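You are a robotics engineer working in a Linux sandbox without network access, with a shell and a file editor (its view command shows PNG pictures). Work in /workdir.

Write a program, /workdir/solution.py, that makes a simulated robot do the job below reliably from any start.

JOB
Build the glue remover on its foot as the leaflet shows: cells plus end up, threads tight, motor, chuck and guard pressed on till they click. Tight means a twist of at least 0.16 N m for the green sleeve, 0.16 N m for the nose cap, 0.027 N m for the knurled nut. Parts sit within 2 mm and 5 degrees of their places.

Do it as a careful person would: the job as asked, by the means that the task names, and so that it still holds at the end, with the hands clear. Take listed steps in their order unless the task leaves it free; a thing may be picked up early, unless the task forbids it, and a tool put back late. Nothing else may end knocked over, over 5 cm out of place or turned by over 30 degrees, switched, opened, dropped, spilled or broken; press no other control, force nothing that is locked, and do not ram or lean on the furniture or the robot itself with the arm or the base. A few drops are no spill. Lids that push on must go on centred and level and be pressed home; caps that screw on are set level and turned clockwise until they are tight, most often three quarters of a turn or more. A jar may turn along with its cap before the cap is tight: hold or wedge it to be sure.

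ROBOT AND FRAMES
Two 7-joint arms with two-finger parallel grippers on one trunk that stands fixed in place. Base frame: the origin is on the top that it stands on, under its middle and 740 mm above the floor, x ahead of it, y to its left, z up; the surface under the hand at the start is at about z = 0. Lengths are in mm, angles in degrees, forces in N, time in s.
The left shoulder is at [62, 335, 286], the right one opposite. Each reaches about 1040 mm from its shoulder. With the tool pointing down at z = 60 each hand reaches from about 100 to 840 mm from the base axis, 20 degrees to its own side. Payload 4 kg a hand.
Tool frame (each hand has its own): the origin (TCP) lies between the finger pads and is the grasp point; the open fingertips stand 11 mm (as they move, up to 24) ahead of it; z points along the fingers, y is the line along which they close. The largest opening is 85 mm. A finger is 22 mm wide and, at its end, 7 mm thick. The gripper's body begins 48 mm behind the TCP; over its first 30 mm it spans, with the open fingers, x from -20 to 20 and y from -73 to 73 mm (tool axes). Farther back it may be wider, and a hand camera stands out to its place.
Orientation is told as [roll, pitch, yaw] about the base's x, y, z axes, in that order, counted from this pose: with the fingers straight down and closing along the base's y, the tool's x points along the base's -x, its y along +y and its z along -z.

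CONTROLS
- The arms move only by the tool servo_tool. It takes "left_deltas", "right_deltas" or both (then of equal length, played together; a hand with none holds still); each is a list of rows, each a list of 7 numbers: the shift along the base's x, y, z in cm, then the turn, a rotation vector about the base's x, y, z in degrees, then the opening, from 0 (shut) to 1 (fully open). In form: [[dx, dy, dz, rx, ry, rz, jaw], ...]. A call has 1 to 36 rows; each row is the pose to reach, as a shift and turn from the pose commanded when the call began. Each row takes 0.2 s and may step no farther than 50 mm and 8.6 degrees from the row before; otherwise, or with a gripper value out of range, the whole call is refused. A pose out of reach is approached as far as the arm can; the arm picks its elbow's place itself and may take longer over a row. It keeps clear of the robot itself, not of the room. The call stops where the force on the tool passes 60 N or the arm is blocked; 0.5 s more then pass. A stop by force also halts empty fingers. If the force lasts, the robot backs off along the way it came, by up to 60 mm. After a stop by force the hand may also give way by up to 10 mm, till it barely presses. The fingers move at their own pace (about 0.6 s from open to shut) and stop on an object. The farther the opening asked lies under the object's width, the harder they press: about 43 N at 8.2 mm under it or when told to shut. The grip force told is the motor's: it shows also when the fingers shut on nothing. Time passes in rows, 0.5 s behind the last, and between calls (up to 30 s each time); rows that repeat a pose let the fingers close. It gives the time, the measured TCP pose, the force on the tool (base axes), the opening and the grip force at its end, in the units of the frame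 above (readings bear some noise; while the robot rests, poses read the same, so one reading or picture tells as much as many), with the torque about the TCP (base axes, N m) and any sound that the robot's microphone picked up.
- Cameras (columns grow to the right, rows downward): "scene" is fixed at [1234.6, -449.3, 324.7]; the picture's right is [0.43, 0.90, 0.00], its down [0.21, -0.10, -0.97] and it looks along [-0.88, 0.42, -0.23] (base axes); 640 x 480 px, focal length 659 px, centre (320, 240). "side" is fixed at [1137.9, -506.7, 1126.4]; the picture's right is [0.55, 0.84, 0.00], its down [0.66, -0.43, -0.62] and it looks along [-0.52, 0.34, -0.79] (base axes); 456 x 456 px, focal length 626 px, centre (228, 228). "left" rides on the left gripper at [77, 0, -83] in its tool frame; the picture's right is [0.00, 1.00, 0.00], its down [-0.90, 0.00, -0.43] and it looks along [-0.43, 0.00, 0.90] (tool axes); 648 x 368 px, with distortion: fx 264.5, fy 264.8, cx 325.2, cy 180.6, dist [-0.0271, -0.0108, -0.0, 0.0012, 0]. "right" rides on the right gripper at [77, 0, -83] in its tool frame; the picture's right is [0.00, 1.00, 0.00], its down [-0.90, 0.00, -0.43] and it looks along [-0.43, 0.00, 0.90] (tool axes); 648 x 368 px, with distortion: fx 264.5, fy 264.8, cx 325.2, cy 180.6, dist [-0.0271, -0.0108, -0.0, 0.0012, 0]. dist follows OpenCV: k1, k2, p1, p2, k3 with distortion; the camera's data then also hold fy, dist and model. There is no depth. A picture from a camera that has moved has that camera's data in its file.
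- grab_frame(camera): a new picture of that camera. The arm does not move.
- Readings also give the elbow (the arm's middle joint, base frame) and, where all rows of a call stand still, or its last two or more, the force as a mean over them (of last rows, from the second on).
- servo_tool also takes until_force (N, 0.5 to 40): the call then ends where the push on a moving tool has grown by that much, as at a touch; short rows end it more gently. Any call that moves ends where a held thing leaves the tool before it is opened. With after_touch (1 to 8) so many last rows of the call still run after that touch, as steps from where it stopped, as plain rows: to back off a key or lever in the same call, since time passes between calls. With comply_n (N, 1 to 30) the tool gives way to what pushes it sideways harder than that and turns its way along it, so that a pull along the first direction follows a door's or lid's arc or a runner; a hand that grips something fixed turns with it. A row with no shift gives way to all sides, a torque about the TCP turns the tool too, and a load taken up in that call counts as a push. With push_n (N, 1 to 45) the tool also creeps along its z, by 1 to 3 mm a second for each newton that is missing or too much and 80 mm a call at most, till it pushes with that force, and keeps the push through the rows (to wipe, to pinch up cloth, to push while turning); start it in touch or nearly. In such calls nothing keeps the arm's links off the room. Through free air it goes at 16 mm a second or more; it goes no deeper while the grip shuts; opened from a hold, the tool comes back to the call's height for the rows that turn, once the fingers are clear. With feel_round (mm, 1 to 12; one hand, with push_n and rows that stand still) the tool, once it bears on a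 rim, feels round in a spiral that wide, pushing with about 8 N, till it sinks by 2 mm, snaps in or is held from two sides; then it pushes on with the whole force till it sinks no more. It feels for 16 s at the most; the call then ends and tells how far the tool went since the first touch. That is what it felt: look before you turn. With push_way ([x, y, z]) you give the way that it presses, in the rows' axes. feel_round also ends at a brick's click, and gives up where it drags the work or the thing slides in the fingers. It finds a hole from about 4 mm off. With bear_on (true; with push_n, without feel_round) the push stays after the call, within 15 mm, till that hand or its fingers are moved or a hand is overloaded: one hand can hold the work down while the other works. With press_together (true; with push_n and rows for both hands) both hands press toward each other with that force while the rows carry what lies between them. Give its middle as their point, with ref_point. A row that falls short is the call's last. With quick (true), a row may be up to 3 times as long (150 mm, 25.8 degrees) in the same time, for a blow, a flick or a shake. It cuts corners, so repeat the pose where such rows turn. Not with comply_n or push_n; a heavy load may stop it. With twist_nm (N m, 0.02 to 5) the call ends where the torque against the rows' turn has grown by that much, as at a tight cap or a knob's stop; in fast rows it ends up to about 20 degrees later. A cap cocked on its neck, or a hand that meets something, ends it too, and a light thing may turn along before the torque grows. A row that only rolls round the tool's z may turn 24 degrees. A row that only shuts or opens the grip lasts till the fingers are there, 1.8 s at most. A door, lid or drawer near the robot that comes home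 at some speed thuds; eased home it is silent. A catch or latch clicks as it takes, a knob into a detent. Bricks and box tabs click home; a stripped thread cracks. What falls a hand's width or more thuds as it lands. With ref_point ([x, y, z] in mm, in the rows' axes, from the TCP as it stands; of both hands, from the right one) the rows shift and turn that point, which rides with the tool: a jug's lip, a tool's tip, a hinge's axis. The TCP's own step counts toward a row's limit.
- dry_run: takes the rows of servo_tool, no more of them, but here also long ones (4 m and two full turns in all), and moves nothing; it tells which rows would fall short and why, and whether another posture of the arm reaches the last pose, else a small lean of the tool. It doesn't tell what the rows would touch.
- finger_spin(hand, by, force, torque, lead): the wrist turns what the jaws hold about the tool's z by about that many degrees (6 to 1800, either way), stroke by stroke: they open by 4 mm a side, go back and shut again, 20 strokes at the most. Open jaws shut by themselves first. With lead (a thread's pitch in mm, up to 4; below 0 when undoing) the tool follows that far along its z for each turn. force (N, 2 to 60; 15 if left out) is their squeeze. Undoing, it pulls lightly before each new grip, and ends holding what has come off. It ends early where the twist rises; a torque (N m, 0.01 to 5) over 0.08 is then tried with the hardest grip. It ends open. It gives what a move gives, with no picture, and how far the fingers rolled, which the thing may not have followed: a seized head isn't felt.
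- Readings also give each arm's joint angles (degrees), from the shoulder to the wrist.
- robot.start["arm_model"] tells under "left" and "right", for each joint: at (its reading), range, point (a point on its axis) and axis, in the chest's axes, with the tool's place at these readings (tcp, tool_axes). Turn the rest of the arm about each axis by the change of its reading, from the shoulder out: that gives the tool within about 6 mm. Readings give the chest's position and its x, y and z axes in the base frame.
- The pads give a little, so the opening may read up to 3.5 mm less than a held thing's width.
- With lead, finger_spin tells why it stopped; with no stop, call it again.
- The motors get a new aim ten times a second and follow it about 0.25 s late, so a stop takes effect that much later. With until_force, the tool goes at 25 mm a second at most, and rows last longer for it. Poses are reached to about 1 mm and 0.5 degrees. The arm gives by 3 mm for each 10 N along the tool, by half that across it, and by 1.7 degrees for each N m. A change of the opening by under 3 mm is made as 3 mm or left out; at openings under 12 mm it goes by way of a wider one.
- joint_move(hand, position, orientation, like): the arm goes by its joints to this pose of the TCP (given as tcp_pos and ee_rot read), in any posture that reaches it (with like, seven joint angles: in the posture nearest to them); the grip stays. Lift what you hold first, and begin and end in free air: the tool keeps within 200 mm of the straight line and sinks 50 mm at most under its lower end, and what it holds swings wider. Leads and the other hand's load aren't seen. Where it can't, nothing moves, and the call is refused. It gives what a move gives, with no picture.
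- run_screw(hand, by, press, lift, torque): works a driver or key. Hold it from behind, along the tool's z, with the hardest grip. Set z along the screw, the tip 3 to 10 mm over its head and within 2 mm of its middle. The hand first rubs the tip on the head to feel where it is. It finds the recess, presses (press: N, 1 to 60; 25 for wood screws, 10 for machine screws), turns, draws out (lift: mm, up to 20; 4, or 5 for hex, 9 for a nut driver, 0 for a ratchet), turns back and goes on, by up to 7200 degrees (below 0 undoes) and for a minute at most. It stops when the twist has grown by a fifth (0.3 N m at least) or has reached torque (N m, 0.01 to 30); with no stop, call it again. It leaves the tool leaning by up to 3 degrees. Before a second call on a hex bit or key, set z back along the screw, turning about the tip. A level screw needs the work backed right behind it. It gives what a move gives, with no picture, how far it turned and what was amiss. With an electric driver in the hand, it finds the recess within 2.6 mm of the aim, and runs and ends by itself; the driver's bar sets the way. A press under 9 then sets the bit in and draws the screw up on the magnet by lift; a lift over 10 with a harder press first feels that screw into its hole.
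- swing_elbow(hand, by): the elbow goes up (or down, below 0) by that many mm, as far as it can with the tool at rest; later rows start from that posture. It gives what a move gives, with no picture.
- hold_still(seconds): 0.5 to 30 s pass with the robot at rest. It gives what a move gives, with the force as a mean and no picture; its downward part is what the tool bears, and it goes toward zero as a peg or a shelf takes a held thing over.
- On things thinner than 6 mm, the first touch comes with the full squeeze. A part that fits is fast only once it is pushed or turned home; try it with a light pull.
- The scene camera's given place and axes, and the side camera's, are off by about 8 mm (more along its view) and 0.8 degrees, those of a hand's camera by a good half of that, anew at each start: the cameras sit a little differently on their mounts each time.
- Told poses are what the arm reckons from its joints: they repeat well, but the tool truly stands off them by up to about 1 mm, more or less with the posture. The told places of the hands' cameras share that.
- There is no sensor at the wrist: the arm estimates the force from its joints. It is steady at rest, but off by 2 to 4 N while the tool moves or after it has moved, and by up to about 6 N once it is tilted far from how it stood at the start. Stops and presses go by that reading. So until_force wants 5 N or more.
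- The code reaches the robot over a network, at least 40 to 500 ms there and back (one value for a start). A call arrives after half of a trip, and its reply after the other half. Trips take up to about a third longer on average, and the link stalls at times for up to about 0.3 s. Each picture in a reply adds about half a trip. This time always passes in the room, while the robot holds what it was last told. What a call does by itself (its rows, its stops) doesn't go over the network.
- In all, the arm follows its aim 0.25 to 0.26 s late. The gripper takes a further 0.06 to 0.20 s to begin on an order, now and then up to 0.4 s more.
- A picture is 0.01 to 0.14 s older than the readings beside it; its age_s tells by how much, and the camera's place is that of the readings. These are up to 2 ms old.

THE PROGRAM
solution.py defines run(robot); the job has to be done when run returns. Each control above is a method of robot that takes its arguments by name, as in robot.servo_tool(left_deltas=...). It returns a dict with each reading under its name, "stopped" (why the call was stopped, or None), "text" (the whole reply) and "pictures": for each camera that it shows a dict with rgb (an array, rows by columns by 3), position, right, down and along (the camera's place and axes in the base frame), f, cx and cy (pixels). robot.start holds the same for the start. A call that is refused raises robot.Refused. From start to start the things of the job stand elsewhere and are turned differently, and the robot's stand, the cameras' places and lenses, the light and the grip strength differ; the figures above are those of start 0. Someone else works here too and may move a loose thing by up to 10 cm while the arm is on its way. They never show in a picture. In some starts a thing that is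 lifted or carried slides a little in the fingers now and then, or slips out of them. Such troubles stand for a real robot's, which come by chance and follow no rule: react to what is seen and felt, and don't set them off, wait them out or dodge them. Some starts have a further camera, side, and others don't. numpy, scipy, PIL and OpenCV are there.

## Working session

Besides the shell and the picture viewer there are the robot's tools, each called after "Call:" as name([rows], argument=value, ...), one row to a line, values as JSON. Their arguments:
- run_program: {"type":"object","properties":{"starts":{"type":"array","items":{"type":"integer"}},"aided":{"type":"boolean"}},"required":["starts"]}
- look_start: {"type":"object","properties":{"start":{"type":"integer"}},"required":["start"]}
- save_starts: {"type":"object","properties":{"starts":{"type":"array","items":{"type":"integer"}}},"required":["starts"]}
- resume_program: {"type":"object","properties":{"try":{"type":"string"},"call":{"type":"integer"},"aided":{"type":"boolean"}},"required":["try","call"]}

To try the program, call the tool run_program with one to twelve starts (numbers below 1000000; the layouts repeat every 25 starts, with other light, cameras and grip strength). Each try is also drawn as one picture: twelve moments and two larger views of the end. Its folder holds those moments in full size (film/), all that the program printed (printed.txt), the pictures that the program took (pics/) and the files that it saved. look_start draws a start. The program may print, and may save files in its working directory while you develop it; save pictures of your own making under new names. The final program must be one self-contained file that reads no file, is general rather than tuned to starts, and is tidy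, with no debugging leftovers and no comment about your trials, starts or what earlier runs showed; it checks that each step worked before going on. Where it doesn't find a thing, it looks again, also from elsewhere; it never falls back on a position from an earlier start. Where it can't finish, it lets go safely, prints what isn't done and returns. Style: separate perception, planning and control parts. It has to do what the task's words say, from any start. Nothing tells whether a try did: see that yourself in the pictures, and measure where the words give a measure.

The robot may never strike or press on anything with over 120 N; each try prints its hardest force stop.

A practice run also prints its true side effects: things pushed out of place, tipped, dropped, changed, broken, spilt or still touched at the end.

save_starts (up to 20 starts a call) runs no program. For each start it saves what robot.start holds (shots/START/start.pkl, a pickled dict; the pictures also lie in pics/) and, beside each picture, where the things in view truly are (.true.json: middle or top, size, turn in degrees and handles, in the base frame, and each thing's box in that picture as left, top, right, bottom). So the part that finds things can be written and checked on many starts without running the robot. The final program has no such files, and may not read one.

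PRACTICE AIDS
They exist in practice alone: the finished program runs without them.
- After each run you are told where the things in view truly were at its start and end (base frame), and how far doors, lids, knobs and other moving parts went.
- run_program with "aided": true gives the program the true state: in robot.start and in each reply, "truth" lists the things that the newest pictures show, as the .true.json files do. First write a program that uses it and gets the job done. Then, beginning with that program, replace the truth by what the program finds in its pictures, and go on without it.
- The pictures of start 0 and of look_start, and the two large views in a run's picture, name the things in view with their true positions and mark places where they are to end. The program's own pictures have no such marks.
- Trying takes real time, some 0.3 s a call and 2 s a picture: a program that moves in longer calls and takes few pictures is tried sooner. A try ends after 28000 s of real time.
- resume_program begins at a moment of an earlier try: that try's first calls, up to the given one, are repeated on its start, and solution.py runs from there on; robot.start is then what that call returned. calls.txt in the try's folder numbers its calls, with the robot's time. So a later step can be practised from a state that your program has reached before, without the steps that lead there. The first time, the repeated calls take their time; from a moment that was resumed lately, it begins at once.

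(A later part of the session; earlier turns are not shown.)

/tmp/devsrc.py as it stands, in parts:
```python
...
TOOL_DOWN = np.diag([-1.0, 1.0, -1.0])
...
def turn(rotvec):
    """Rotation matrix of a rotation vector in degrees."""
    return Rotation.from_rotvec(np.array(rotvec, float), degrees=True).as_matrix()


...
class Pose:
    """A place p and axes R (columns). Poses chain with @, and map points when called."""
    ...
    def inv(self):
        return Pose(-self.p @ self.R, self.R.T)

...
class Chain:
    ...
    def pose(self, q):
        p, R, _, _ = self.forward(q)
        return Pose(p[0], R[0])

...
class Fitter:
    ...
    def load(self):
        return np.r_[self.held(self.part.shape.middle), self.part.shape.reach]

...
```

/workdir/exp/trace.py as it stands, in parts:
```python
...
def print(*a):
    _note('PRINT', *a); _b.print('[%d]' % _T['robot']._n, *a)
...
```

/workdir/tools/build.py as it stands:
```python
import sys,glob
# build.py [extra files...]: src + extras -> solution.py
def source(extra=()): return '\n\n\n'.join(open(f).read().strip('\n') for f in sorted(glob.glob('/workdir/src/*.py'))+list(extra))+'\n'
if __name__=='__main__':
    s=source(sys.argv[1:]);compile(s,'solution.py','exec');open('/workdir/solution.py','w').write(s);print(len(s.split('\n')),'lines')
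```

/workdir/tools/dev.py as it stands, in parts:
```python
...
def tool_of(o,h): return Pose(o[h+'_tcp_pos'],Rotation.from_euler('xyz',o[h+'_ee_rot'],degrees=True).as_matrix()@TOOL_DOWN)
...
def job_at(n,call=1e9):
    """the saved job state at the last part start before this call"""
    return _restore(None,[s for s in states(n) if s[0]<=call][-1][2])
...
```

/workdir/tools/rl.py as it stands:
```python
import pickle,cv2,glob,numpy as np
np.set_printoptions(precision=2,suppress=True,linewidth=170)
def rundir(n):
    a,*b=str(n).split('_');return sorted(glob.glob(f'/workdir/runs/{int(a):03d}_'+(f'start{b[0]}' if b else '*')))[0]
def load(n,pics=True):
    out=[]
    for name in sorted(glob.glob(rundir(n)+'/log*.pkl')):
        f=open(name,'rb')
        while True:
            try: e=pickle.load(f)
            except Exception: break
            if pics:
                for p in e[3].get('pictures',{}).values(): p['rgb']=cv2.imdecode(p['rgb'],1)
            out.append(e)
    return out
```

```bash
cd /workdir; cat > /tmp/a5.py <<'EOF'
exec(open('/workdir/tools/dev.py').read())
np.set_printoptions(precision=2,suppress=True,linewidth=190)
NOM=Pose([77,0,-83],np.array([[0,1,0],[-np.cos(.4451),0,-np.sin(.4451)],[-np.sin(.4451),0,np.cos(.4451)]]).T)
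for n in ['55_135','55_126','53_112']:
    L=load(n);job=job_at(n);A=job.crew.arms;h=job.crew.main.side;aim=None;R=[];prev=None;oth='left' if h=='right' else 'right'
    print(L[0][3]['chest position'],L[0][3]['chest axes'],list(L[5][3].keys()))
    for k,name,kw,o,dt in L:
        if h+'_tcp_pos' in o and (kw.get('hand')==h or h+'_deltas' in kw):
            last=tool_of(o,h);q=np.array(o[h+'_joint angles']);lo=o
            if name=='joint_move' and not o['stopped']: aim=Pose(kw['position'],Rotation.from_euler('xyz',kw['orientation'],degrees=True).as_matrix()@TOOL_DOWN);kind=0
            elif name=='servo_tool' and aim is not None and not o['stopped'] and 'push_n' not in kw:
                r=kw[h+'_deltas'][-1];aim=Pose(aim.p+10*np.array(r[:3]),turn(r[3:6])@aim.R);kind=1
            else: aim=None
        if name=='grab_frame' and h in o['pictures'] and aim is not None:
            p=o['pictures'][h];told=Pose(p['position'],Rotation.from_matrix(np.array([p['right'],p['down'],p['along']],float).T).as_matrix())
            cam=told@NOM.inv();R.append([*(last.p-aim.p),*(cam.p-aim.p),*(A[h].chain.pose(q).p-aim.p),*lo['chest position'],lo['chest axes'][0][1]*1000,*lo[oth+'_tcp_pos'],k])
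    R=np.array(R);print(R[20:32]);print(np.corrcoef(R[:,[0,1,2,3,4,5,6,7,8,9,10,12]].T)[:6])
EOF
python3 /tmp/a5.py 2>&1 | grep -v Warn
```

```text
  c /= stddev[:, None]
  c /= stddev[None, :]
[-0.2, -0.0, 286.0] [[1.0, 0.0004, 0.0], [-0.0004, 1.0, 0.0], [0.0, 0.0, 1.0]] ['stopped', 'text', 'taken', 'pictures']
[[ -0.04   0.4   -0.78   0.39   0.63  -0.72  -0.06   0.42  -0.6   -0.2   -0.   286.     0.   322.1  329.1  588.1   67.  ]
 [  0.14  -0.42  -0.17   0.4    0.31  -0.32   0.11  -0.68  -0.18  -0.2   -0.   286.     0.   322.1  329.1  588.    71.  ]
 [  0.62  -0.1   -0.15   1.02   0.27  -0.33   0.53  -0.08   0.16  -0.2   -0.   286.     0.   322.1  329.1  588.    74.  ]
 [  0.14   0.05   0.2    0.64   0.59  -0.18  -0.26   0.35   0.46  -0.2   -0.   286.     0.   322.1  329.1  588.    80.  ]
 [  0.25  -0.28  -0.03   0.95   0.18  -0.29   0.7   -0.69  -0.33  -0.2   -0.   286.     0.   322.2  329.   588.    94.  ]
 [  0.44   0.06  -0.63   0.61   0.62  -0.49   0.1    0.47   0.14  -0.2   -0.   286.     0.   322.1  329.1  588.    97.  ]
 [ -0.01   0.07  -0.19   0.77   0.23  -0.06  -0.13  -0.06   0.2   -0.2   -0.   286.     0.   322.1  329.   588.   101.  ]
 [  0.16   0.24  -0.32   0.89  -0.03  -0.42   0.12   0.37  -0.28  -0.2   -0.   286.     0.   322.1  329.1  588.   104.  ]
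 [  0.31   0.1   -0.58   0.8    0.26  -0.5   -0.12  -0.5   -0.83  -0.2   -0.   286.     0.   322.1  329.1  588.   109.  ]
 [ -0.08   0.04   0.02   0.5    0.33  -0.41   0.06   0.12  -0.01  -0.2   -0.   286.     0.   322.1  329.1  588.   112.  ]
 [  0.6    0.34  -0.94   0.68   0.66  -0.75   0.33   0.41  -0.62  -0.2   -0.   286.     0.   322.1  329.1  588.   117.  ]
 [  0.48  -0.12  -0.87   0.99   0.41  -0.55   0.27  -0.1   -1.12  -0.2   -0.   286.     0.   322.1  329.1  588.1  129.  ]]
[[ 1.   -0.1  -0.06  0.61 -0.07 -0.13  0.71 -0.01 -0.   -0.     nan  0.1 ]
 [-0.1   1.   -0.11  0.04  0.65 -0.06 -0.18  0.58 -0.17  0.     nan -0.  ]
 [-0.06 -0.11  1.   -0.08 -0.14  0.78 -0.15 -0.06  0.8  -0.     nan -0.05]
 [ 0.61  0.04 -0.08  1.   -0.05 -0.    0.45  0.03 -0.08 -0.     nan  0.14]
 [-0.07  0.65 -0.14 -0.05  1.   -0.25 -0.14  0.49 -0.15 -0.     nan  0.05]
 [-0.13 -0.06  0.78 -0.   -0.25  1.   -0.19 -0.05  0.64  0.     nan -0.03]]
[-0.0, 0.2, 285.7] [[1.0, 0.0004, 0.0], [-0.0004, 1.0, 0.0], [0.0, 0.0, 1.0]] ['stopped', 'text', 'taken', 'pictures']
[[ -0.07  -0.06   0.    -0.72  -0.3    0.15  -0.2    0.76  -0.28  -0.     0.2  285.7    0.   322.8  329.1  587.7   52.  ]
 [ -0.22  -0.51   0.23  -1.19  -0.43  -0.35   0.5   -0.46  -0.12  -0.     0.2  285.7    0.   322.8  329.   587.8   64.  ]
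 [ -0.28  -0.37  -0.37  -0.65  -0.25   0.04  -0.17   0.37  -0.52  -0.     0.2  285.7    0.   322.7  329.1  587.8   67.  ]
 [ -0.64  -0.59   0.48  -0.63  -0.57   0.2    0.29  -0.26   0.39  -0.     0.2  285.7    0.   322.8  329.   587.7   69.  ]
 [ -0.29  -0.27  -0.02  -0.93  -0.78   0.1   -0.22   0.63   0.11  -0.     0.2  285.7    0.   322.8  329.   587.7   72.  ]
 [ -0.09  -0.06  -0.27  -0.63  -0.1   -0.39  -0.1    0.62  -0.44  -0.     0.2  285.7    0.   322.7  329.   587.7   76.  ]
 [  0.01   0.13   0.25  -0.4   -0.37   0.3    0.29   0.07   0.1   -0.     0.2  285.7    0.   322.8  329.1  587.7   79.  ]
 [  0.24  -0.13   0.04  -0.46  -0.54  -0.06   0.06   0.34  -0.1   -0.     0.2  285.7    0.   322.8  329.   587.7   85.  ]
 [  0.38  -0.01  -0.57  -0.21  -0.13  -0.63   0.59   0.7   -1.03  -0.     0.2  285.7    0.   322.7  329.   587.8   98.  ]
 [ -0.35   0.47  -0.17  -1.05  -0.12   0.09  -0.08   1.08  -0.25  -0.     0.2  285.7    0.   322.7  329.1  587.8  101.  ]
 [ -0.08  -0.45  -0.17  -0.61  -0.75  -0.46  -0.38   0.21  -0.18  -0.     0.2  285.7    0.   322.7  329.   587.8  105.  ]
 [  0.11   0.04  -0.3   -0.24  -0.41  -0.32   0.31   0.87   0.3   -0.     0.2  285.7    0.   322.8  329.1  587.7  108.  ]]
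[[ 1.   -0.06 -0.    0.64 -0.07 -0.08  0.62 -0.    0.07   nan   nan  0.05]
 [-0.06  1.    0.1   0.05  0.65  0.18 -0.08  0.63  0.08   nan   nan  0.04]
 [-0.    0.1   1.   -0.07  0.18  0.69 -0.08  0.06  0.63   nan   nan  0.  ]
 [ 0.64  0.05 -0.07  1.    0.09 -0.06  0.49  0.06  0.02   nan   nan  0.08]
 [-0.07  0.65  0.18  0.09  1.    0.22  0.02  0.42  0.12   nan   nan -0.06]
 [-0.08  0.18  0.69 -0.06  0.22  1.   -0.15  0.16  0.42   nan   nan -0.11]]
[0.1, -0.0, 285.8] [[1.0, 0.0004, 0.0], [-0.0004, 1.0, 0.0], [0.0, 0.0, 1.0]] ['stopped', 'text', 'taken', 'pictures']
[[  0.07  -0.1    0.52  -0.09   0.39   0.34  -0.18  -0.39   0.52   0.1   -0.   285.8    0.   322.3  328.5  587.6   60.  ]
 [  0.12  -0.47  -0.01  -0.13  -0.1   -0.09   0.14   0.04   0.     0.1   -0.   285.8    0.   322.3  328.5  587.6   65.  ]
 [  0.2    0.3   -0.47  -0.11   0.87  -0.4    0.31   0.46   0.03   0.1   -0.   285.8    0.   322.2  328.5  587.7   76.  ]
 [  0.14  -0.52  -0.57  -0.17   0.23  -0.44  -0.09  -0.36  -0.95   0.1   -0.   285.8    0.   322.2  328.5  587.7   79.  ]
 [  0.22  -0.23   0.04   0.07   0.45  -0.27   0.59  -0.44  -0.06   0.1   -0.   285.8    0.   322.3  328.6  587.6   82.  ]
 [ -0.24  -0.23   0.24  -0.1    0.38   0.34  -0.11   0.07   0.28   0.1   -0.   285.8    0.   322.2  328.5  587.6   85.  ]
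 [ -0.01   0.14  -0.07  -0.22   0.46  -0.2    0.29  -0.03  -0.26   0.1   -0.   285.8    0.   322.3  328.5  587.6   89.  ]
 [ -0.28  -0.06   0.23  -0.36   0.24  -0.01   0.1    0.24   0.42   0.1   -0.   285.8    0.   322.3  328.5  587.6   92.  ]
 [  0.17  -0.52  -0.16  -0.04  -0.03  -0.1   -0.43  -0.03  -0.04   0.1   -0.   285.8    0.   322.3  328.5  587.6   97.  ]
 [  0.14  -0.4   -0.17  -0.04   0.24  -0.52  -0.6   -0.02  -0.48   0.1   -0.   285.8    0.   322.2  328.5  587.7  109.  ]
 [ -0.6   -0.18  -0.27  -0.89  -0.09  -0.23  -0.15  -0.57   0.61   0.1   -0.   285.8    0.   322.2  328.5  587.7  112.  ]
 [ -0.36   0.02  -0.71   0.     0.39  -0.35  -0.54  -0.05  -0.25   0.1   -0.   285.8    0.   322.3  328.5  587.6  116.  ]]
[[ 1.    0.03  0.08  0.76  0.05 -0.01  0.56 -0.05 -0.01  0.     nan -0.06]
 [ 0.03  1.    0.06  0.12  0.71 -0.03  0.03  0.57  0.13  0.     nan  0.11]
 [ 0.08  0.06  1.    0.03  0.02  0.65  0.2   0.05  0.71 -0.     nan -0.17]
 [ 0.76  0.12  0.03  1.    0.17  0.08  0.55  0.04 -0.03  0.     nan -0.13]
 [ 0.05  0.71  0.02  0.17  1.   -0.01  0.04  0.47  0.09  0.     nan  0.07]
 [-0.01 -0.03  0.65  0.08 -0.01  1.    0.1   0.04  0.49  0.     nan -0.15]]
```

```bash
cd /workdir; cat > /tmp/a6.py <<'EOF'
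exec(open('/workdir/tools/dev.py').read())
np.set_printoptions(precision=2,suppress=True,linewidth=190)
for d in sorted(glob.glob('runs/055_*')+glob.glob('runs/054_*')):
    n=d[5:8]+'_'+d.split('start')[-1]
    L=load(n);last={};P={'left':[],'right':[]}
    for k,name,kw,o,dt in L:
        for h in P:
            if h+'_tcp_pos' in o: last[h]=tool_of(o,h)
            if h in o['pictures'] and (k==0 or name=='grab_frame'):
                p=o['pictures'][h];P[h].append((last[h],Pose(p['position'],Rotation.from_matrix(np.array([p['right'],p['down'],p['along']],float).T).as_matrix())))
    for h,S in P.items():
        if len(S)<7: continue
        b=np.concatenate([c.p-t.p for t,c in S]);res=[]
        for cols in (lambda t,c:[t.R],lambda t,c:[t.R,X,Y],lambda t,c:[t.R,X,Y,Z,np.cross(Z,c.p-[450,0,0])/1000]):
            A=np.vstack([np.column_stack(cols(t,c)) for t,c in S]);x=np.linalg.lstsq(A,b,rcond=None)[0];r=(b-A@x).reshape(-1,3);res.append((x,r.std(0),np.abs(r).max()))
        A=np.vstack([np.c_[t.R,X,Y] for t,c in S[:7]]+[.5*np.eye(5)[3:]]);x7=np.linalg.lstsq(A,np.r_[b[:21],0,0],rcond=None)[0]
        print(n,h[0],len(S),res[0][1],'|',res[1][0],res[1][1],'max %.1f'%res[1][2],'| cz,yaw',res[2][0][5:],res[2][1],'first7',x7-res[1][0])
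EOF
python3 /tmp/a6.py
```

```text
054_34 l 159 [0.19 0.17 0.21] | [ 76.82  -0.01 -83.46   0.17  -0.2 ] [0.19 0.17 0.21] max 0.7 | cz,yaw [0.35 0.03] [0.17 0.15 0.21] first7 [ 0.14  0.03 -0.05 -0.06  0.05]
054_34 r 22 [0.26 0.21 0.22] | [ 76.88   0.08 -82.94  -0.11  -0.63] [0.24 0.16 0.23] max 0.6 | cz,yaw [-0.24 -0.07] [0.23 0.15 0.22] first7 [ 0.08 -0.06  0.12  0.02  0.1 ]
054_35 r 150 [0.18 0.2  0.17] | [ 76.87  -0.04 -83.02  -0.31  -0.26] [0.17 0.18 0.17] max 0.8 | cz,yaw [ 0.   -0.03] [0.17 0.18 0.17] first7 [-0.09  0.03  0.04  0.01 -0.05]
054_36 r 211 [0.22 0.22 0.21] | [ 76.85  -0.02 -83.     0.41   0.35] [0.2  0.21 0.2 ] max 0.6 | cz,yaw [ 0.02 -0.17] [0.2  0.21 0.2 ] first7 [ 0.03 -0.31  0.11  0.09 -0.03]
054_38 l 420 [0.2  0.19 0.19] | [ 76.84  -0.01 -83.33  -0.08  -0.05] [0.2  0.19 0.19] max 0.9 | cz,yaw [ 0.31 -0.03] [0.19 0.18 0.19] first7 [-0.11  0.02 -0.07 -0.04 -0.01]
054_38 r 119 [0.18 0.16 0.18] | [ 76.91  -0.   -82.99  -0.28   0.31] [0.15 0.15 0.18] max 0.7 | cz,yaw [ 0.04 -0.14] [0.15 0.15 0.18] first7 [ 0.02 -0.11 -0.08  0.1   0.02]
054_40 l 180 [0.26 0.23 0.26] | [ 76.8    0.01 -83.5    0.29  -0.15] [0.26 0.23 0.26] max 1.2 | cz,yaw [ 0.48 -0.01] [0.25 0.21 0.25] first7 [ 0.09  0.02 -0.01 -0.02  0.15]
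054_41 r 161 [0.24 0.26 0.27] | [ 76.82   0.   -83.02   0.2    0.45] [0.22 0.24 0.27] max 1.1 | cz,yaw [0.03 0.06] [0.22 0.24 0.27] first7 [-0.04  0.02 -0.02 -0.04 -0.02]
055_124 l 108 [0.39 0.3  0.33] | [ 76.74   0.06 -83.41   0.13  -0.12] [0.39 0.31 0.33] max 1.1 | cz,yaw [ 0.34 -0.06] [0.38 0.3  0.33] first7 [-0.09 -0.23 -0.23 -0.24 -0.06]
055_124 r 543 [0.28 0.27 0.28] | [ 75.45  -0.03 -80.12  -0.44   0.05] [0.27 0.27 0.28] max 1.2 | cz,yaw [0.04 0.1 ] [0.27 0.27 0.28] first7 [ 0.03 -0.21 -0.13 -0.06  0.06]
055_125 r 139 [0.28 0.27 0.28] | [ 76.83  -0.02 -83.04  -0.54  -0.19] [0.24 0.27 0.28] max 1.5 | cz,yaw [0.05 0.02] [0.24 0.27 0.28] first7 [ 0.07 -0.13  0.19  0.13 -0.1 ]
055_126 r 122 [0.25 0.27 0.27] | [ 76.78  -0.03 -83.05  -0.48  -0.29] [0.23 0.26 0.26] max 1.2 | cz,yaw [0.13 0.02] [0.23 0.26 0.26] first7 [ 0.09 -0.14 -0.    0.11 -0.18]
055_127 r 132 [0.23 0.26 0.23] | [ 76.83  -0.04 -83.05   0.6    0.22] [0.21 0.23 0.23] max 0.9 | cz,yaw [ 0.02 -0.02] [0.21 0.23 0.23] first7 [-0.02  0.07  0.17 -0.06 -0.08]
055_128 l 119 [0.2  0.25 0.29] | [ 76.84   0.01 -83.49   0.25  -0.12] [0.21 0.24 0.29] max 1.1 | cz,yaw [ 0.57 -0.21] [0.19 0.21 0.27] first7 [-0.03 -0.03  0.02 -0.04  0.11]
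055_129 r 128 [0.2  0.21 0.18] | [ 76.88   0.01 -82.98  -0.54  -0.2 ] [0.16 0.16 0.18] max 0.5 | cz,yaw [ 0.04 -0.11] [0.16 0.16 0.18] first7 [-0.01 -0.06  0.04 -0.05  0.08]
055_130 r 131 [0.2  0.24 0.19] | [ 76.86  -0.02 -83.     0.28  -0.53] [0.18 0.19 0.19] max 0.6 | cz,yaw [-0.05  0.22] [0.18 0.19 0.19] first7 [0.06 0.01 0.04 0.06 0.02]
055_131 r 199 [0.24 0.25 0.25] | [ 76.82  -0.   -83.02  -0.47  -0.06] [0.21 0.23 0.25] max 1.1 | cz,yaw [ 0.05 -0.03] [0.21 0.23 0.25] first7 [ 0.01 -0.09 -0.01  0.1  -0.09]
055_132 l 13 [0.21 0.21 0.3 ] | [ 76.64  -0.06 -83.51  -0.03  -0.22] [0.19 0.2  0.3 ] max 0.6 | cz,yaw [0.39 0.45] [0.16 0.18 0.3 ] first7 [-0.02  0.06  0.03  0.02 -0.04]
055_132 r 134 [0.27 0.27 0.28] | [ 76.84   0.   -83.03  -0.67  -0.05] [0.26 0.27 0.28] max 1.3 | cz,yaw [0.13 0.  ] [0.26 0.27 0.28] first7 [-0.02 -0.06  0.09  0.18 -0.09]
055_133 r 180 [0.19 0.2  0.27] | [ 76.87  -0.   -83.02   0.43   0.12] [0.19 0.2  0.27] max 1.4 | cz,yaw [-0.13 -0.05] [0.19 0.2  0.27] first7 [-0.08 -0.11  0.03  0.01 -0.07]
055_134 l 143 [0.18 0.19 0.2 ] | [ 76.84   0.03 -83.35  -0.09   0.03] [0.18 0.19 0.2 ] max 0.7 | cz,yaw [ 0.32 -0.16] [0.18 0.17 0.19] first7 [ 0.01 -0.07  0.03 -0.09 -0.02]
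055_134 r 19 [0.17 0.18 0.13] | [ 76.91   0.05 -83.03  -0.04   0.42] [0.18 0.16 0.13] max 0.5 | cz,yaw [ 0.02 -0.11] [0.18 0.17 0.13] first7 [ 0.03  0.01 -0.05 -0.08 -0.04]
055_135 r 164 [0.28 0.25 0.28] | [ 76.88  -0.   -82.98   0.55   0.31] [0.27 0.24 0.29] max 1.3 | cz,yaw [0.02 0.21] [0.27 0.24 0.29] first7 [-0.08 -0.06  0.02 -0.11 -0.02]
```

```bash
cd /workdir && wc -l src/*.py && cat src/70_control.py
```

```text
    11 src/00_head.py
   106 src/10_geometry.py
   189 src/20_shapes.py
   156 src/25_parts.py
   333 src/30_vision.py
   263 src/35_search.py
   269 src/40_scene.py
   207 src/50_kinematics.py
    39 src/60_planning.py
   290 src/62_grasps.py
   133 src/70_control.py
   278 src/80_looking.py
   310 src/85_handling.py
   213 src/90_job.py
  2797 total
# ======================================================================================
# Control: one arm with its hand and camera
# ======================================================================================

class Setback(Exception):
    """A step didn't work; it may be tried again."""


class NoWay(Setback):
    """An arm can't get to where it is wanted."""


class Lost(Setback):
    """A part is nowhere to be seen."""


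class Arm:
    OPEN = 85.0

    def __init__(self, robot, side):
        self.robot, self.side = robot, side
        self.chain, self.snapped = Chain(robot.start, side), False
        self._read(robot.start)
        self.aim, self.opening = self.pose, min(self.width, self.OPEN)
        first = View(robot.start["pictures"][side])
        self.told_camera, self.mat = self.pose.inv() @ first.told, first.mat
        self.mount, self.foot, self.failed_checks = Pose(), None, 0

    def _read(self, reply):
        def reading(name):
            return np.array(reply[self.side + "_" + name], float)

        self.reply = reply
        self.pose = Pose(reading("tcp_pos"),
                         Rotation.from_euler("xyz", reading("ee_rot"), degrees=True).as_matrix() @ TOOL_DOWN)
        self.q, self.force, self.width = reading("joint angles"), reading("wrist_force"), float(reading("grip_width"))
        self.snapped |= any(sound in str(reply.get("heard")) for sound in ("snap", "click"))

    @property
    def camera(self):
        """The camera's pose in the tool frame."""
        return self.told_camera @ self.mount

    def said(self, word):
        return word in self.reply["text"]

    def view_of(self, picture):
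        view = View(picture, self.mount, width=self.width, mat=self.mat)
        view.tool = view.told @ self.told_camera.inv()
        return view

    def look(self):
        return self.view_of(self.robot.grab_frame(camera=self.side)["pictures"][self.side])

    def play(self, poses, opening=None, **options):
        """Send these poses as rows. Returns why the arm stopped early, or None."""
        self.opening = self.opening if opening is None else float(np.clip(opening, 0, self.OPEN))
        for first in range(0, len(poses), 36):
            batch = poses[first:first + 36]
            rows = [[*map(float, (pose.p - self.aim.p) / 10), *map(float, rotvec(pose.R @ self.aim.R.T)),
                     self.opening / self.OPEN] for pose in batch]
            self._read(self.robot.servo_tool(**{self.side + "_deltas": rows}, **options))
            stopped = self.reply["stopped"] or ("out of reach" if self.said("out of reach") else None)
            if self.said("lies on the row's line"):
                way = [self.aim, *batch]
                self.aim = min((a.toward(b, share) for a, b in zip(way, batch) for share in np.linspace(0, 1, 11)),
                               key=lambda pose: sum(pose.gap(self.pose)))
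            else:
                self.aim = self.pose if stopped or "push_n" in options else batch[-1]
            if stopped:
                return stopped
        return None

    def move(self, *goals, step=30.0, turn_step=6.0, rest=0, opening=None, **options):
        """Go through the goals in straight lines, then rest for some rows."""
        poses, last = [], self.aim
        for goal in goals:
            distance, angle = last.gap(goal)
            count = int(max(1, np.ceil(distance / step), np.ceil(angle / turn_step)))
            poses += [last.toward(goal, (k + 1) / count) for k in range(count)]
            last = goal
        return self.play(poses + [last] * rest, opening, **options)

    def grip(self, opening):
        self.play([self.aim] * 3, opening)
        return self.width

    def sink(self, depth, step, force):
        """Go straight down, in rows of this length, until the tool touches. Tells whether it did."""
        return self.move(self.aim.shifted(-Z * depth), step=step, until_force=force) is not None

    def align(self, point, target):
        """Correct the aim until a point in the tool frame stands over the target."""
        for _ in range(3):
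            miss = (target - self.pose(point)) * [1, 1, 0]
            if norm(miss) < 0.35:
                break
            self.play([self.aim.shifted(0.8 * miss)] * 2)

    def push(self, force, poses=None, **options):
        """Press straight down with a force, while going through these poses."""
        self.play(poses or [self.aim] * 6, push_n=float(np.clip(force, 2, 45)), push_way=[0, 0, -1], **options)

    def spin(self, by, thread):
        """Turn what is between the fingers. Gives how far they rolled and whether it is tight."""
        self._read(self.robot.finger_spin(hand=self.side, by=by, force=thread.squeeze, torque=thread.torque,
                                          lead=float(np.copysign(thread.pitch, by))))
        self.aim, self.opening = self.pose, min(self.width, self.OPEN)
        return float(self.reply.get("fingers rolled", 0.0)), "torque asked" in str(self.reply["stopped"])

    def joint_move(self, q):
        pose = self.chain.pose(q)
        self._read(self.robot.joint_move(hand=self.side, position=pose.p.tolist(),
                                         orientation=angles_of(pose.R @ TOOL_DOWN), like=q.tolist()))
        self.aim = self.pose if self.reply["stopped"] else pose
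        if self.reply["stopped"]:
            raise Setback("the %s arm was stopped on its way: %s" % (self.side, self.reply["stopped"]))

    def follow(self, route):
        """Go through postures, in joint moves short enough for the tool to stay near their chord."""
        route = list(route)
        while route:
            p = self.chain.forward(np.linspace(self.q, route[0], 13))[0]
            bows = norm(p - np.linspace(p[0], p[-1], 13)).max() > 110 or p[:, 2].min() < p[[0, -1], 2].min() - 25
            try:
                if not bows:
                    self.joint_move(route[0])
                    route.pop(0)
                    continue
            except self.robot.Refused as refusal:
                if np.abs(route[0] - self.q).max() < 8:
                    raise Setback("a joint move of the %s arm was refused: %s" % (self.side, refusal))
            route.insert(0, (self.q + route[0]) / 2)
```

```bash
cd /workdir && cat src/00_head.py src/10_geometry.py src/80_looking.py
```

```text
"""Builds the glue remover on its foot. Lengths are in mm, angles in degrees, forces in N."""

import itertools
from collections import namedtuple

import cv2
import numpy as np
from scipy.ndimage import gaussian_filter1d
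from scipy.optimize import least_squares
from scipy.spatial import cKDTree
from scipy.spatial.transform import Rotation
# ======================================================================================
# Geometry
# ======================================================================================

X, Y, Z = np.eye(3)
TOOL_DOWN = np.diag([-1.0, 1.0, -1.0])


def unit(v):
    v = np.asarray(v, float)
    return v / np.maximum(np.linalg.norm(v, axis=-1, keepdims=True), 1e-12)


def norm(v):
    return np.linalg.norm(v, axis=-1)


def turn(rotvec):
    """Rotation matrix of a rotation vector in degrees."""
    return Rotation.from_rotvec(np.array(rotvec, float), degrees=True).as_matrix()


def turns_about(axis, degrees):
    """One rotation matrix for each angle."""
    K = np.cross(np.eye(3), axis)
    angle = np.radians(degrees)[:, None, None]
    return np.eye(3) + np.sin(angle) * K + (1 - np.cos(angle)) * (K @ K)


def rotvec(R):
    return Rotation.from_matrix(R).as_rotvec(degrees=True)


def angles_of(R):
    """Roll, pitch and yaw of a rotation matrix."""
    pitch, yaw = float(np.degrees(np.arctan2(-R[2, 0], np.hypot(R[0, 0], R[1, 0])))), heading(R[:, 0])
    return [heading(((turn(Z * yaw) @ turn(Y * pitch)).T @ R)[1:, 1]), pitch, yaw]


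def heading(v):
    return float(np.degrees(np.arctan2(v[1], v[0])))


def wrap(angle, period=360.0):
    return (angle + period / 2) % period - period / 2


def angle_between(a, b):
    return float(np.degrees(np.arccos(np.clip(unit(a) @ unit(b), -1, 1))))


def swing(a, b):
    """The smallest rotation that takes direction a to direction b."""
    axis = np.cross(a, b)
    if norm(axis) < 1e-9:
        axis = np.cross(a, X if abs(unit(a)[0]) < 0.9 else Y)
    return turn(unit(axis) * angle_between(a, b))


class Pose:
    """A place p and axes R (columns). Poses chain with @, and map points when called."""

    def __init__(self, p=(0, 0, 0), R=None):
        self.p = np.array(p, float)
        self.R = np.eye(3) if R is None else np.array(R, float)

    def __matmul__(self, other):
        return Pose(self(other.p), self.R @ other.R)

    def __call__(self, points):
        return np.asarray(points, float) @ self.R.T + self.p

    def __repr__(self):
        return "(%.1f, %.1f, %.1f)" % tuple(self.p)

    @property
    def axis(self):
        return self.R[:, 2]

    @property
    def yaw(self):
        return heading(self.R[:, 0])

    def inv(self):
        return Pose(-self.p @ self.R, self.R.T)

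    def local(self, points):
        return (np.asarray(points, float) - self.p) @ self.R

    def shifted(self, shift):
        return Pose(self.p + shift, self.R)

    def turned(self, R, about=None):
        about = self.p if about is None else about
        return Pose(about + R @ (self.p - about), R @ self.R)

    def toward(self, other, share):
        return Pose(self.p + share * (other.p - self.p), turn(share * rotvec(other.R @ self.R.T)) @ self.R)

    def gap(self, other):
        """Distance and angle to another pose."""
        return float(norm(other.p - self.p)), float(norm(rotvec(other.R @ self.R.T)))


def upright(p, yaw=0.0):
    return Pose(p, turn(Z * yaw))
# ======================================================================================
# Control: both arms, getting about and looking
# ======================================================================================

class Crew:
    """The two arms. One works at a time, while the other is parked."""

    SURVEY = [(-280, -130), (0, -130), (280, -130), (280, 110), (0, 110), (-280, 110)]
    OUTSKIRTS = [(x, y) for x in (-520, -330, -110, 110, 330, 520) for y in (-260, -30, 200)]

    def __init__(self, robot):
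        self.arms = {side: Arm(robot, side) for side in ("left", "right")}
        views = [self.arms[name].view_of(picture) if name in self.arms else View(picture)
                 for name, picture in robot.start["pictures"].items()]
        self.scene = Scene(*self._spot_foot(views), [arm.chain.shoulder for arm in self.arms.values()])
        self.parking = {arm: parking_posture(arm.chain, self.scene.walls()) for arm in self.arms.values()}
        self.arm = self.main = max(self.arms.values(), key=self._elbow_room)

    def _spot_foot(self, views):
        """Search these views for the foot, and more from above if need be. Gives all views and its pose."""
        grid, more = plan_grid(Pose(), (100, -450), (900, 450)), self._look_round()
        fits = [search_foot(view, grid) for view in views]
        while max(score for score, _ in fits) < 0.48 and (view := next(more, None)):
            views.append(view)
            fits.append(search_foot(view, grid))
        score, foot = max(fits, key=lambda fit: fit[0])
        if score < 0.35:
            raise Setback("the foot is not in sight")
        return views, foot

    def _look_round(self):
        """Pictures to all sides from the raised hands."""
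        for arm in self.arms.values():
            arm.move(arm.aim.shifted(Z * max(420 - arm.aim.p[2], 0)))
            for roll in np.sign(arm.q[6]) * np.array([135, 45, -45, -135]):
                arm.joint_move(np.r_[arm.q[:6], roll])
                yield arm.look()

    def _elbow_room(self, arm):
        normal, offset = self.scene.walls()[0]
        shoulder = arm.chain.shoulder
        return min(offset - normal @ shoulder, 400) - abs(norm((self.scene.foot.p - shoulder)[:2]) - 470)

    def other(self, arm):
        return self.arms["left" if arm.side == "right" else "right"]

    # ---- getting about

    def obstacles(self, arm, but=None, parked=True):
        other = self.other(arm)
        points = [pose(shape.bounds) for shape, pose in self.scene.things(but)]
        if not self.scene.loose and self.scene.block is None:
            points.append(plan_grid(self.scene.foot, (-400, -300), (400, 300))[::8, ::8].reshape(-1, 3) + Z * 50)
        return Obstacles(arm.chain, self.scene.walls(), balls_of(other.chain, self.parking[other] if parked else other.q),
                         np.vstack(points))

    def workers(self, but=None):
        """Both arms as the planner needs them; a change of arms costs extra."""
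        return [Worker(arm.side, self.obstacles(arm, but), arm.q,
                       1.5 * (arm is not self.main) + 0.5 * (arm is not self.arm) + 3.0 * arm.failed_checks)
                for arm in (self.main, self.other(self.main))]

    def rise(self, load=None):
        """Lift the hand straight up until it is clear of the things."""
        arm, obstacles = self.arm, self.obstacles(self.arm)
        for _ in range(6):
            if obstacles.arm_gap(arm.q, load=load)[0] >= min(5.0, obstacles.arm_gap(arm.q, with_hand=False)[0]):
                break
            arm.move(arm.aim.shifted(Z * 35), step=12)

    def go(self, postures, load=None):
        """Move to the first of these postures that there is a way to."""
        self.rise(load)
        obstacles = self.obstacles(self.arm, parked=False)
        for q in postures[:5]:
            route = obstacles.route(self.arm.q, q, load)
            if route is not None:
                return self.arm.follow(route)
        raise NoWay("the %s arm finds no way there" % self.arm.side)

    def park(self, arm):
        if np.abs(arm.q - self.parking[arm])[:6].max() > 8:
            working, self.arm = self.arm, arm
            self.go([np.r_[self.parking[arm][:6], arm.q[6].clip(-120, 120)]])
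            self.arm = working

    def use(self, side=None):
        """Make this, or the main arm, the working arm, and give it."""
        arm = self.arms[side] if side else self.main
        self.park(self.other(arm))
        self.arm = arm
        if arm.foot is None and not self.calibrate(arm):
            arm.failed_checks, self.main = arm.failed_checks + 1, self.other(arm)
            if self.main.foot is not None:
                self.use()
            raise Setback("the %s camera could not be checked against the foot" % arm.side)
        self.scene.rebase(arm.foot)
        return arm

    # ---- looking

    def view_options(self, arm, target, distance, slant, earlier=(), but=None, along=None):
        """Ranked postures for a clear view of the target, unlike the earlier ones. A part that lies
        along a line is best seen end on, but a slender one from the side."""
        options = []
        for stretch in (1.0, 1.25, 1.6):
            poses, directions = viewpoints(arm.camera, target, distance * stretch)
            costs = np.abs(np.degrees(np.arccos(-directions[:, 2].clip(-1, 1))) - slant) / 30 + 3 * (stretch - 1)
            for view in earlier:
                before = unit(target - view.camera.p)
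                costs += 3 * np.maximum(0, 1 - norm(directions - before) / 0.75)
                if but is not None and but.slender and along is None:
                    costs += 2.5 * np.abs(unit(directions[:, :2]) @ unit(before[:2]))
            if along is not None:
                aligned = np.abs(directions @ along)
                costs += 2.5 * aligned if but.slender else 2 * np.maximum(0, 0.5 - aligned)
            sight = target - directions[:, None] * np.linspace(12, distance, 30)[:, None]
            for shape, pose in self.scene.things(but):
                costs += 4 * shape.contains(pose.local(sight)).any(1)
            options += rated_postures(self.obstacles(arm), arm.q, poses, costs)
            if options and min(cost for cost, _ in options) < 2.5:
                break
        return sorted(options, key=lambda option: option[0])

    def observe(self, *aim, **details):
        """A picture as view_options describes it, by the working arm if that can get a good one."""
        options = self.view_options(self.arm, *aim, **details)
        if self.arm.foot is not None and (not options or options[0][0] > 4):
            other = self.other(self.arm)
            others = self.view_options(other, *aim, **details)
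            extra = (0.5 if other is self.main else 2.5) + 3.0 * other.failed_checks
            if others and (not options or others[0][0] + extra < options[0][0]):
                self.use(other.side)
                options = self.view_options(self.arm, *aim, **details)
        if self.arm.opening < 60:
            self.rise()
            self.arm.grip(Arm.OPEN)
        self.go([q for _, q in options])
        return self.arm.look()

    def calibrate(self, arm):
        """Learn how the camera sits on the hand and where the foot is, from the foot's screws. Tells whether it worked."""
        scene, views, sightings = self.scene, [], []
        for count, (distance, slant) in enumerate([(300, 0), (185, 25), (185, 25), (185, 25), (185, 42), (185, 25)] * 2):
            view = self.observe(scene.foot(Z * 32), distance, slant, views[1:][-2:])
            views.append(view)
            if count == 0:
                arm.mat = view.mat = mat_tint(view.rgb)
            tower = scene.tower()[1:]
            score, seen = fit_foot_freely(view, scene.foot, tower)
            if score < 0.4:
                continue
            sightings += [(view, index, pixel) for index, pixel in screw_pixels(view, seen, tower)]
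            if len(sightings) >= 3:
                arm.mount, foot, miss = solve_mount(sightings, scene.foot)
                view.camera = view.told @ arm.mount
                if self.other(arm).foot is None:
                    scene.foot = foot
                if count >= 5 and len(sightings) >= 18 and miss < 0.6:
                    arm.foot, arm.failed_checks = foot, 0
                    return True
        return False

    def overviews(self, places, distance, slant):
        """Pictures of these places on the table, as far as the arms can get them."""
        view = None
        for place in places:
            try:
                again = view is not None and norm((view.at_height(view.centre, 0) - place)[:2]) < 60
                view = self.observe(place * [1, 1, 0], distance, 25 if again else slant, [view] if again else [])
                yield place, view
            except Setback as setback:
                print("No picture of one place:", setback)

    def survey(self):
        """Look over the whole table."""
        scene = self.scene
        views = [view for _, view in self.overviews([scene.foot([x, y, 0]) for x, y in self.SURVEY], 330, 0)]
        score, leaflet = search_leaflet(views, scene.foot)
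        if score > 0.7:
            scene.leaflet = leaflet
        ratings = scene.update(views, plan_grid(scene.foot, (-500, -340), (500, 330)))
        for part, score in ratings.items():
            if score < 0.3 or part not in scene.loose or part.stand and not scene.on_stand(part, scene.loose[part], scene.block):
                scene.loose.pop(part, None)
                self.find(part)

    def examine(self, part):
        """Look closely at a loose part, until its pose is sure. Tells whether it was there."""
        scene, views = self.scene, []
        if part not in scene.loose:
            return False
        for _ in range(7):
            believed = scene.loose[part]
            target, along = believed(part.shape.middle), believed.axis if lies(believed) else None
            slant = 42 if along is not None or len(views) > 1 else 0 if part.keyed and not views else 25
            try:
                views.append(self.observe(target, 165, slant, views, part, along))
            except NoWay:
                scene.rule_out(part, believed)
                return False
            if len(views) < 2:
                continue
            scene.follow_block(views, scene.grid_round(target, 230))
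            believed = scene.loose[part]
            scene.forget(part)
            if not scene.on_tower(part, believed):
                scene.search(part, views, scene.grid_round(target, 70), believed, scene.SURE)
            score, pose, lead = scene.identify(part, views, scene.loose.pop(part, believed))
            if score > (scene.LIKELY if len(views) < 4 else scene.SURE - 0.05):
                scene.loose[part] = pose
                askew = part.leans(pose) or scene.on_tower(part, pose)
                if score > scene.SURE and lead > 0.06 and len(views) >= 2 + askew or len(views) >= 4:
                    scene.update(views, scene.grid_round(target, 150))
                    scene.loose[part] = pose
                    scene.sharpen_round(part, views)
                    return True
            else:
                scene.rule_out(part, believed)
                if scene.search(part, views[-1:], scene.grid_round(target, 150)) < scene.SURE:
                    break
                views = views[-1:]
        scene.forget(part)
        return False

    def find(self, part):
        """Find a loose part and take its exact pose; search the table if it isn't where it was."""
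        scene = self.scene
        last = scene.loose[part].p if part in scene.loose else scene.last_seen.get(part, scene.foot([0, -200, 0]))
        if part not in scene.loose and part not in scene.last_seen and part.stand and scene.block is not None:
            scene.loose[part] = scene.block @ Pose(part.stand)
        if self.examine(part) or self._spot(part, [last, last], 300, 0, 0.12):
            return
        if norm((last - scene.foot.p)[:2]) < 120:
            scene.loose[part] = scene.seat(part, part.heights.lodged + 6)
            if self.examine(part):
                return
        for places, distance, slant in ((self.SURVEY, 300, 0), (self.OUTSKIRTS, 230, 25)):
            places = sorted((scene.foot([x, y, 0]) for x, y in places), key=lambda p: norm(p - last))
            if self._spot(part, places, distance, slant, scene.LIKELY):
                return
        scene.ruled_out.clear()
        raise Lost("the %s is nowhere to be seen" % part.name)

    def trace_strays(self, parts):
        """Look where those of these parts were last that have dropped out of sight, so that the hands keep off them."""
        for part in parts:
            if self.scene.pose_of(part) is None and part in self.scene.last_seen:
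                self._spot(part, [self.scene.last_seen[part]], 300, 0, self.scene.LIKELY)

    def _spot(self, part, places, distance, slant, least):
        """Search pictures of these places for a part, and examine what looks like it. Tells whether it was found."""
        scene = self.scene
        for place, view in self.overviews(places, distance, slant):
            grid = scene.grid_round(place, distance)
            scene.update([view], grid)
            for _ in range(2):
                if (part in scene.loose or scene.search(part, [view], grid, least=least) > least) and self.examine(part):
                    return True
        return False

    def inspect(self, part):
        """Measure a part on the tower from two sides, and forget it if it isn't there."""
        scene, views, heights = self.scene, [], part.heights
        for _ in range(4):
            target = scene.built[part](Z * max(part.height - 15, part.height / 2))
            view = self.observe(target, 150 + part.shape.reach, 42, views, part)
            view.camera = view.camera.shifted(-scene.misplacement(view, part, [(part.shape, scene.built[part])]))
            views.append(view)
            if len(views) >= 2:
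                highest = heights.caught if len(views) == 2 else heights.entry
                score, pose = scene.measure(part, views, np.arange(heights.seat, highest + 3, 2.5))
                if score > (0.1 if part.slender else 0.25):
                    upside_down = part.shape is CELL and plus_end_lead(views, pose, scene.tower(part)) < -0.2
                    scene.built[part] = part.reversed(pose) if upside_down else pose
                    return True
        scene.forget(part)
        return False
```

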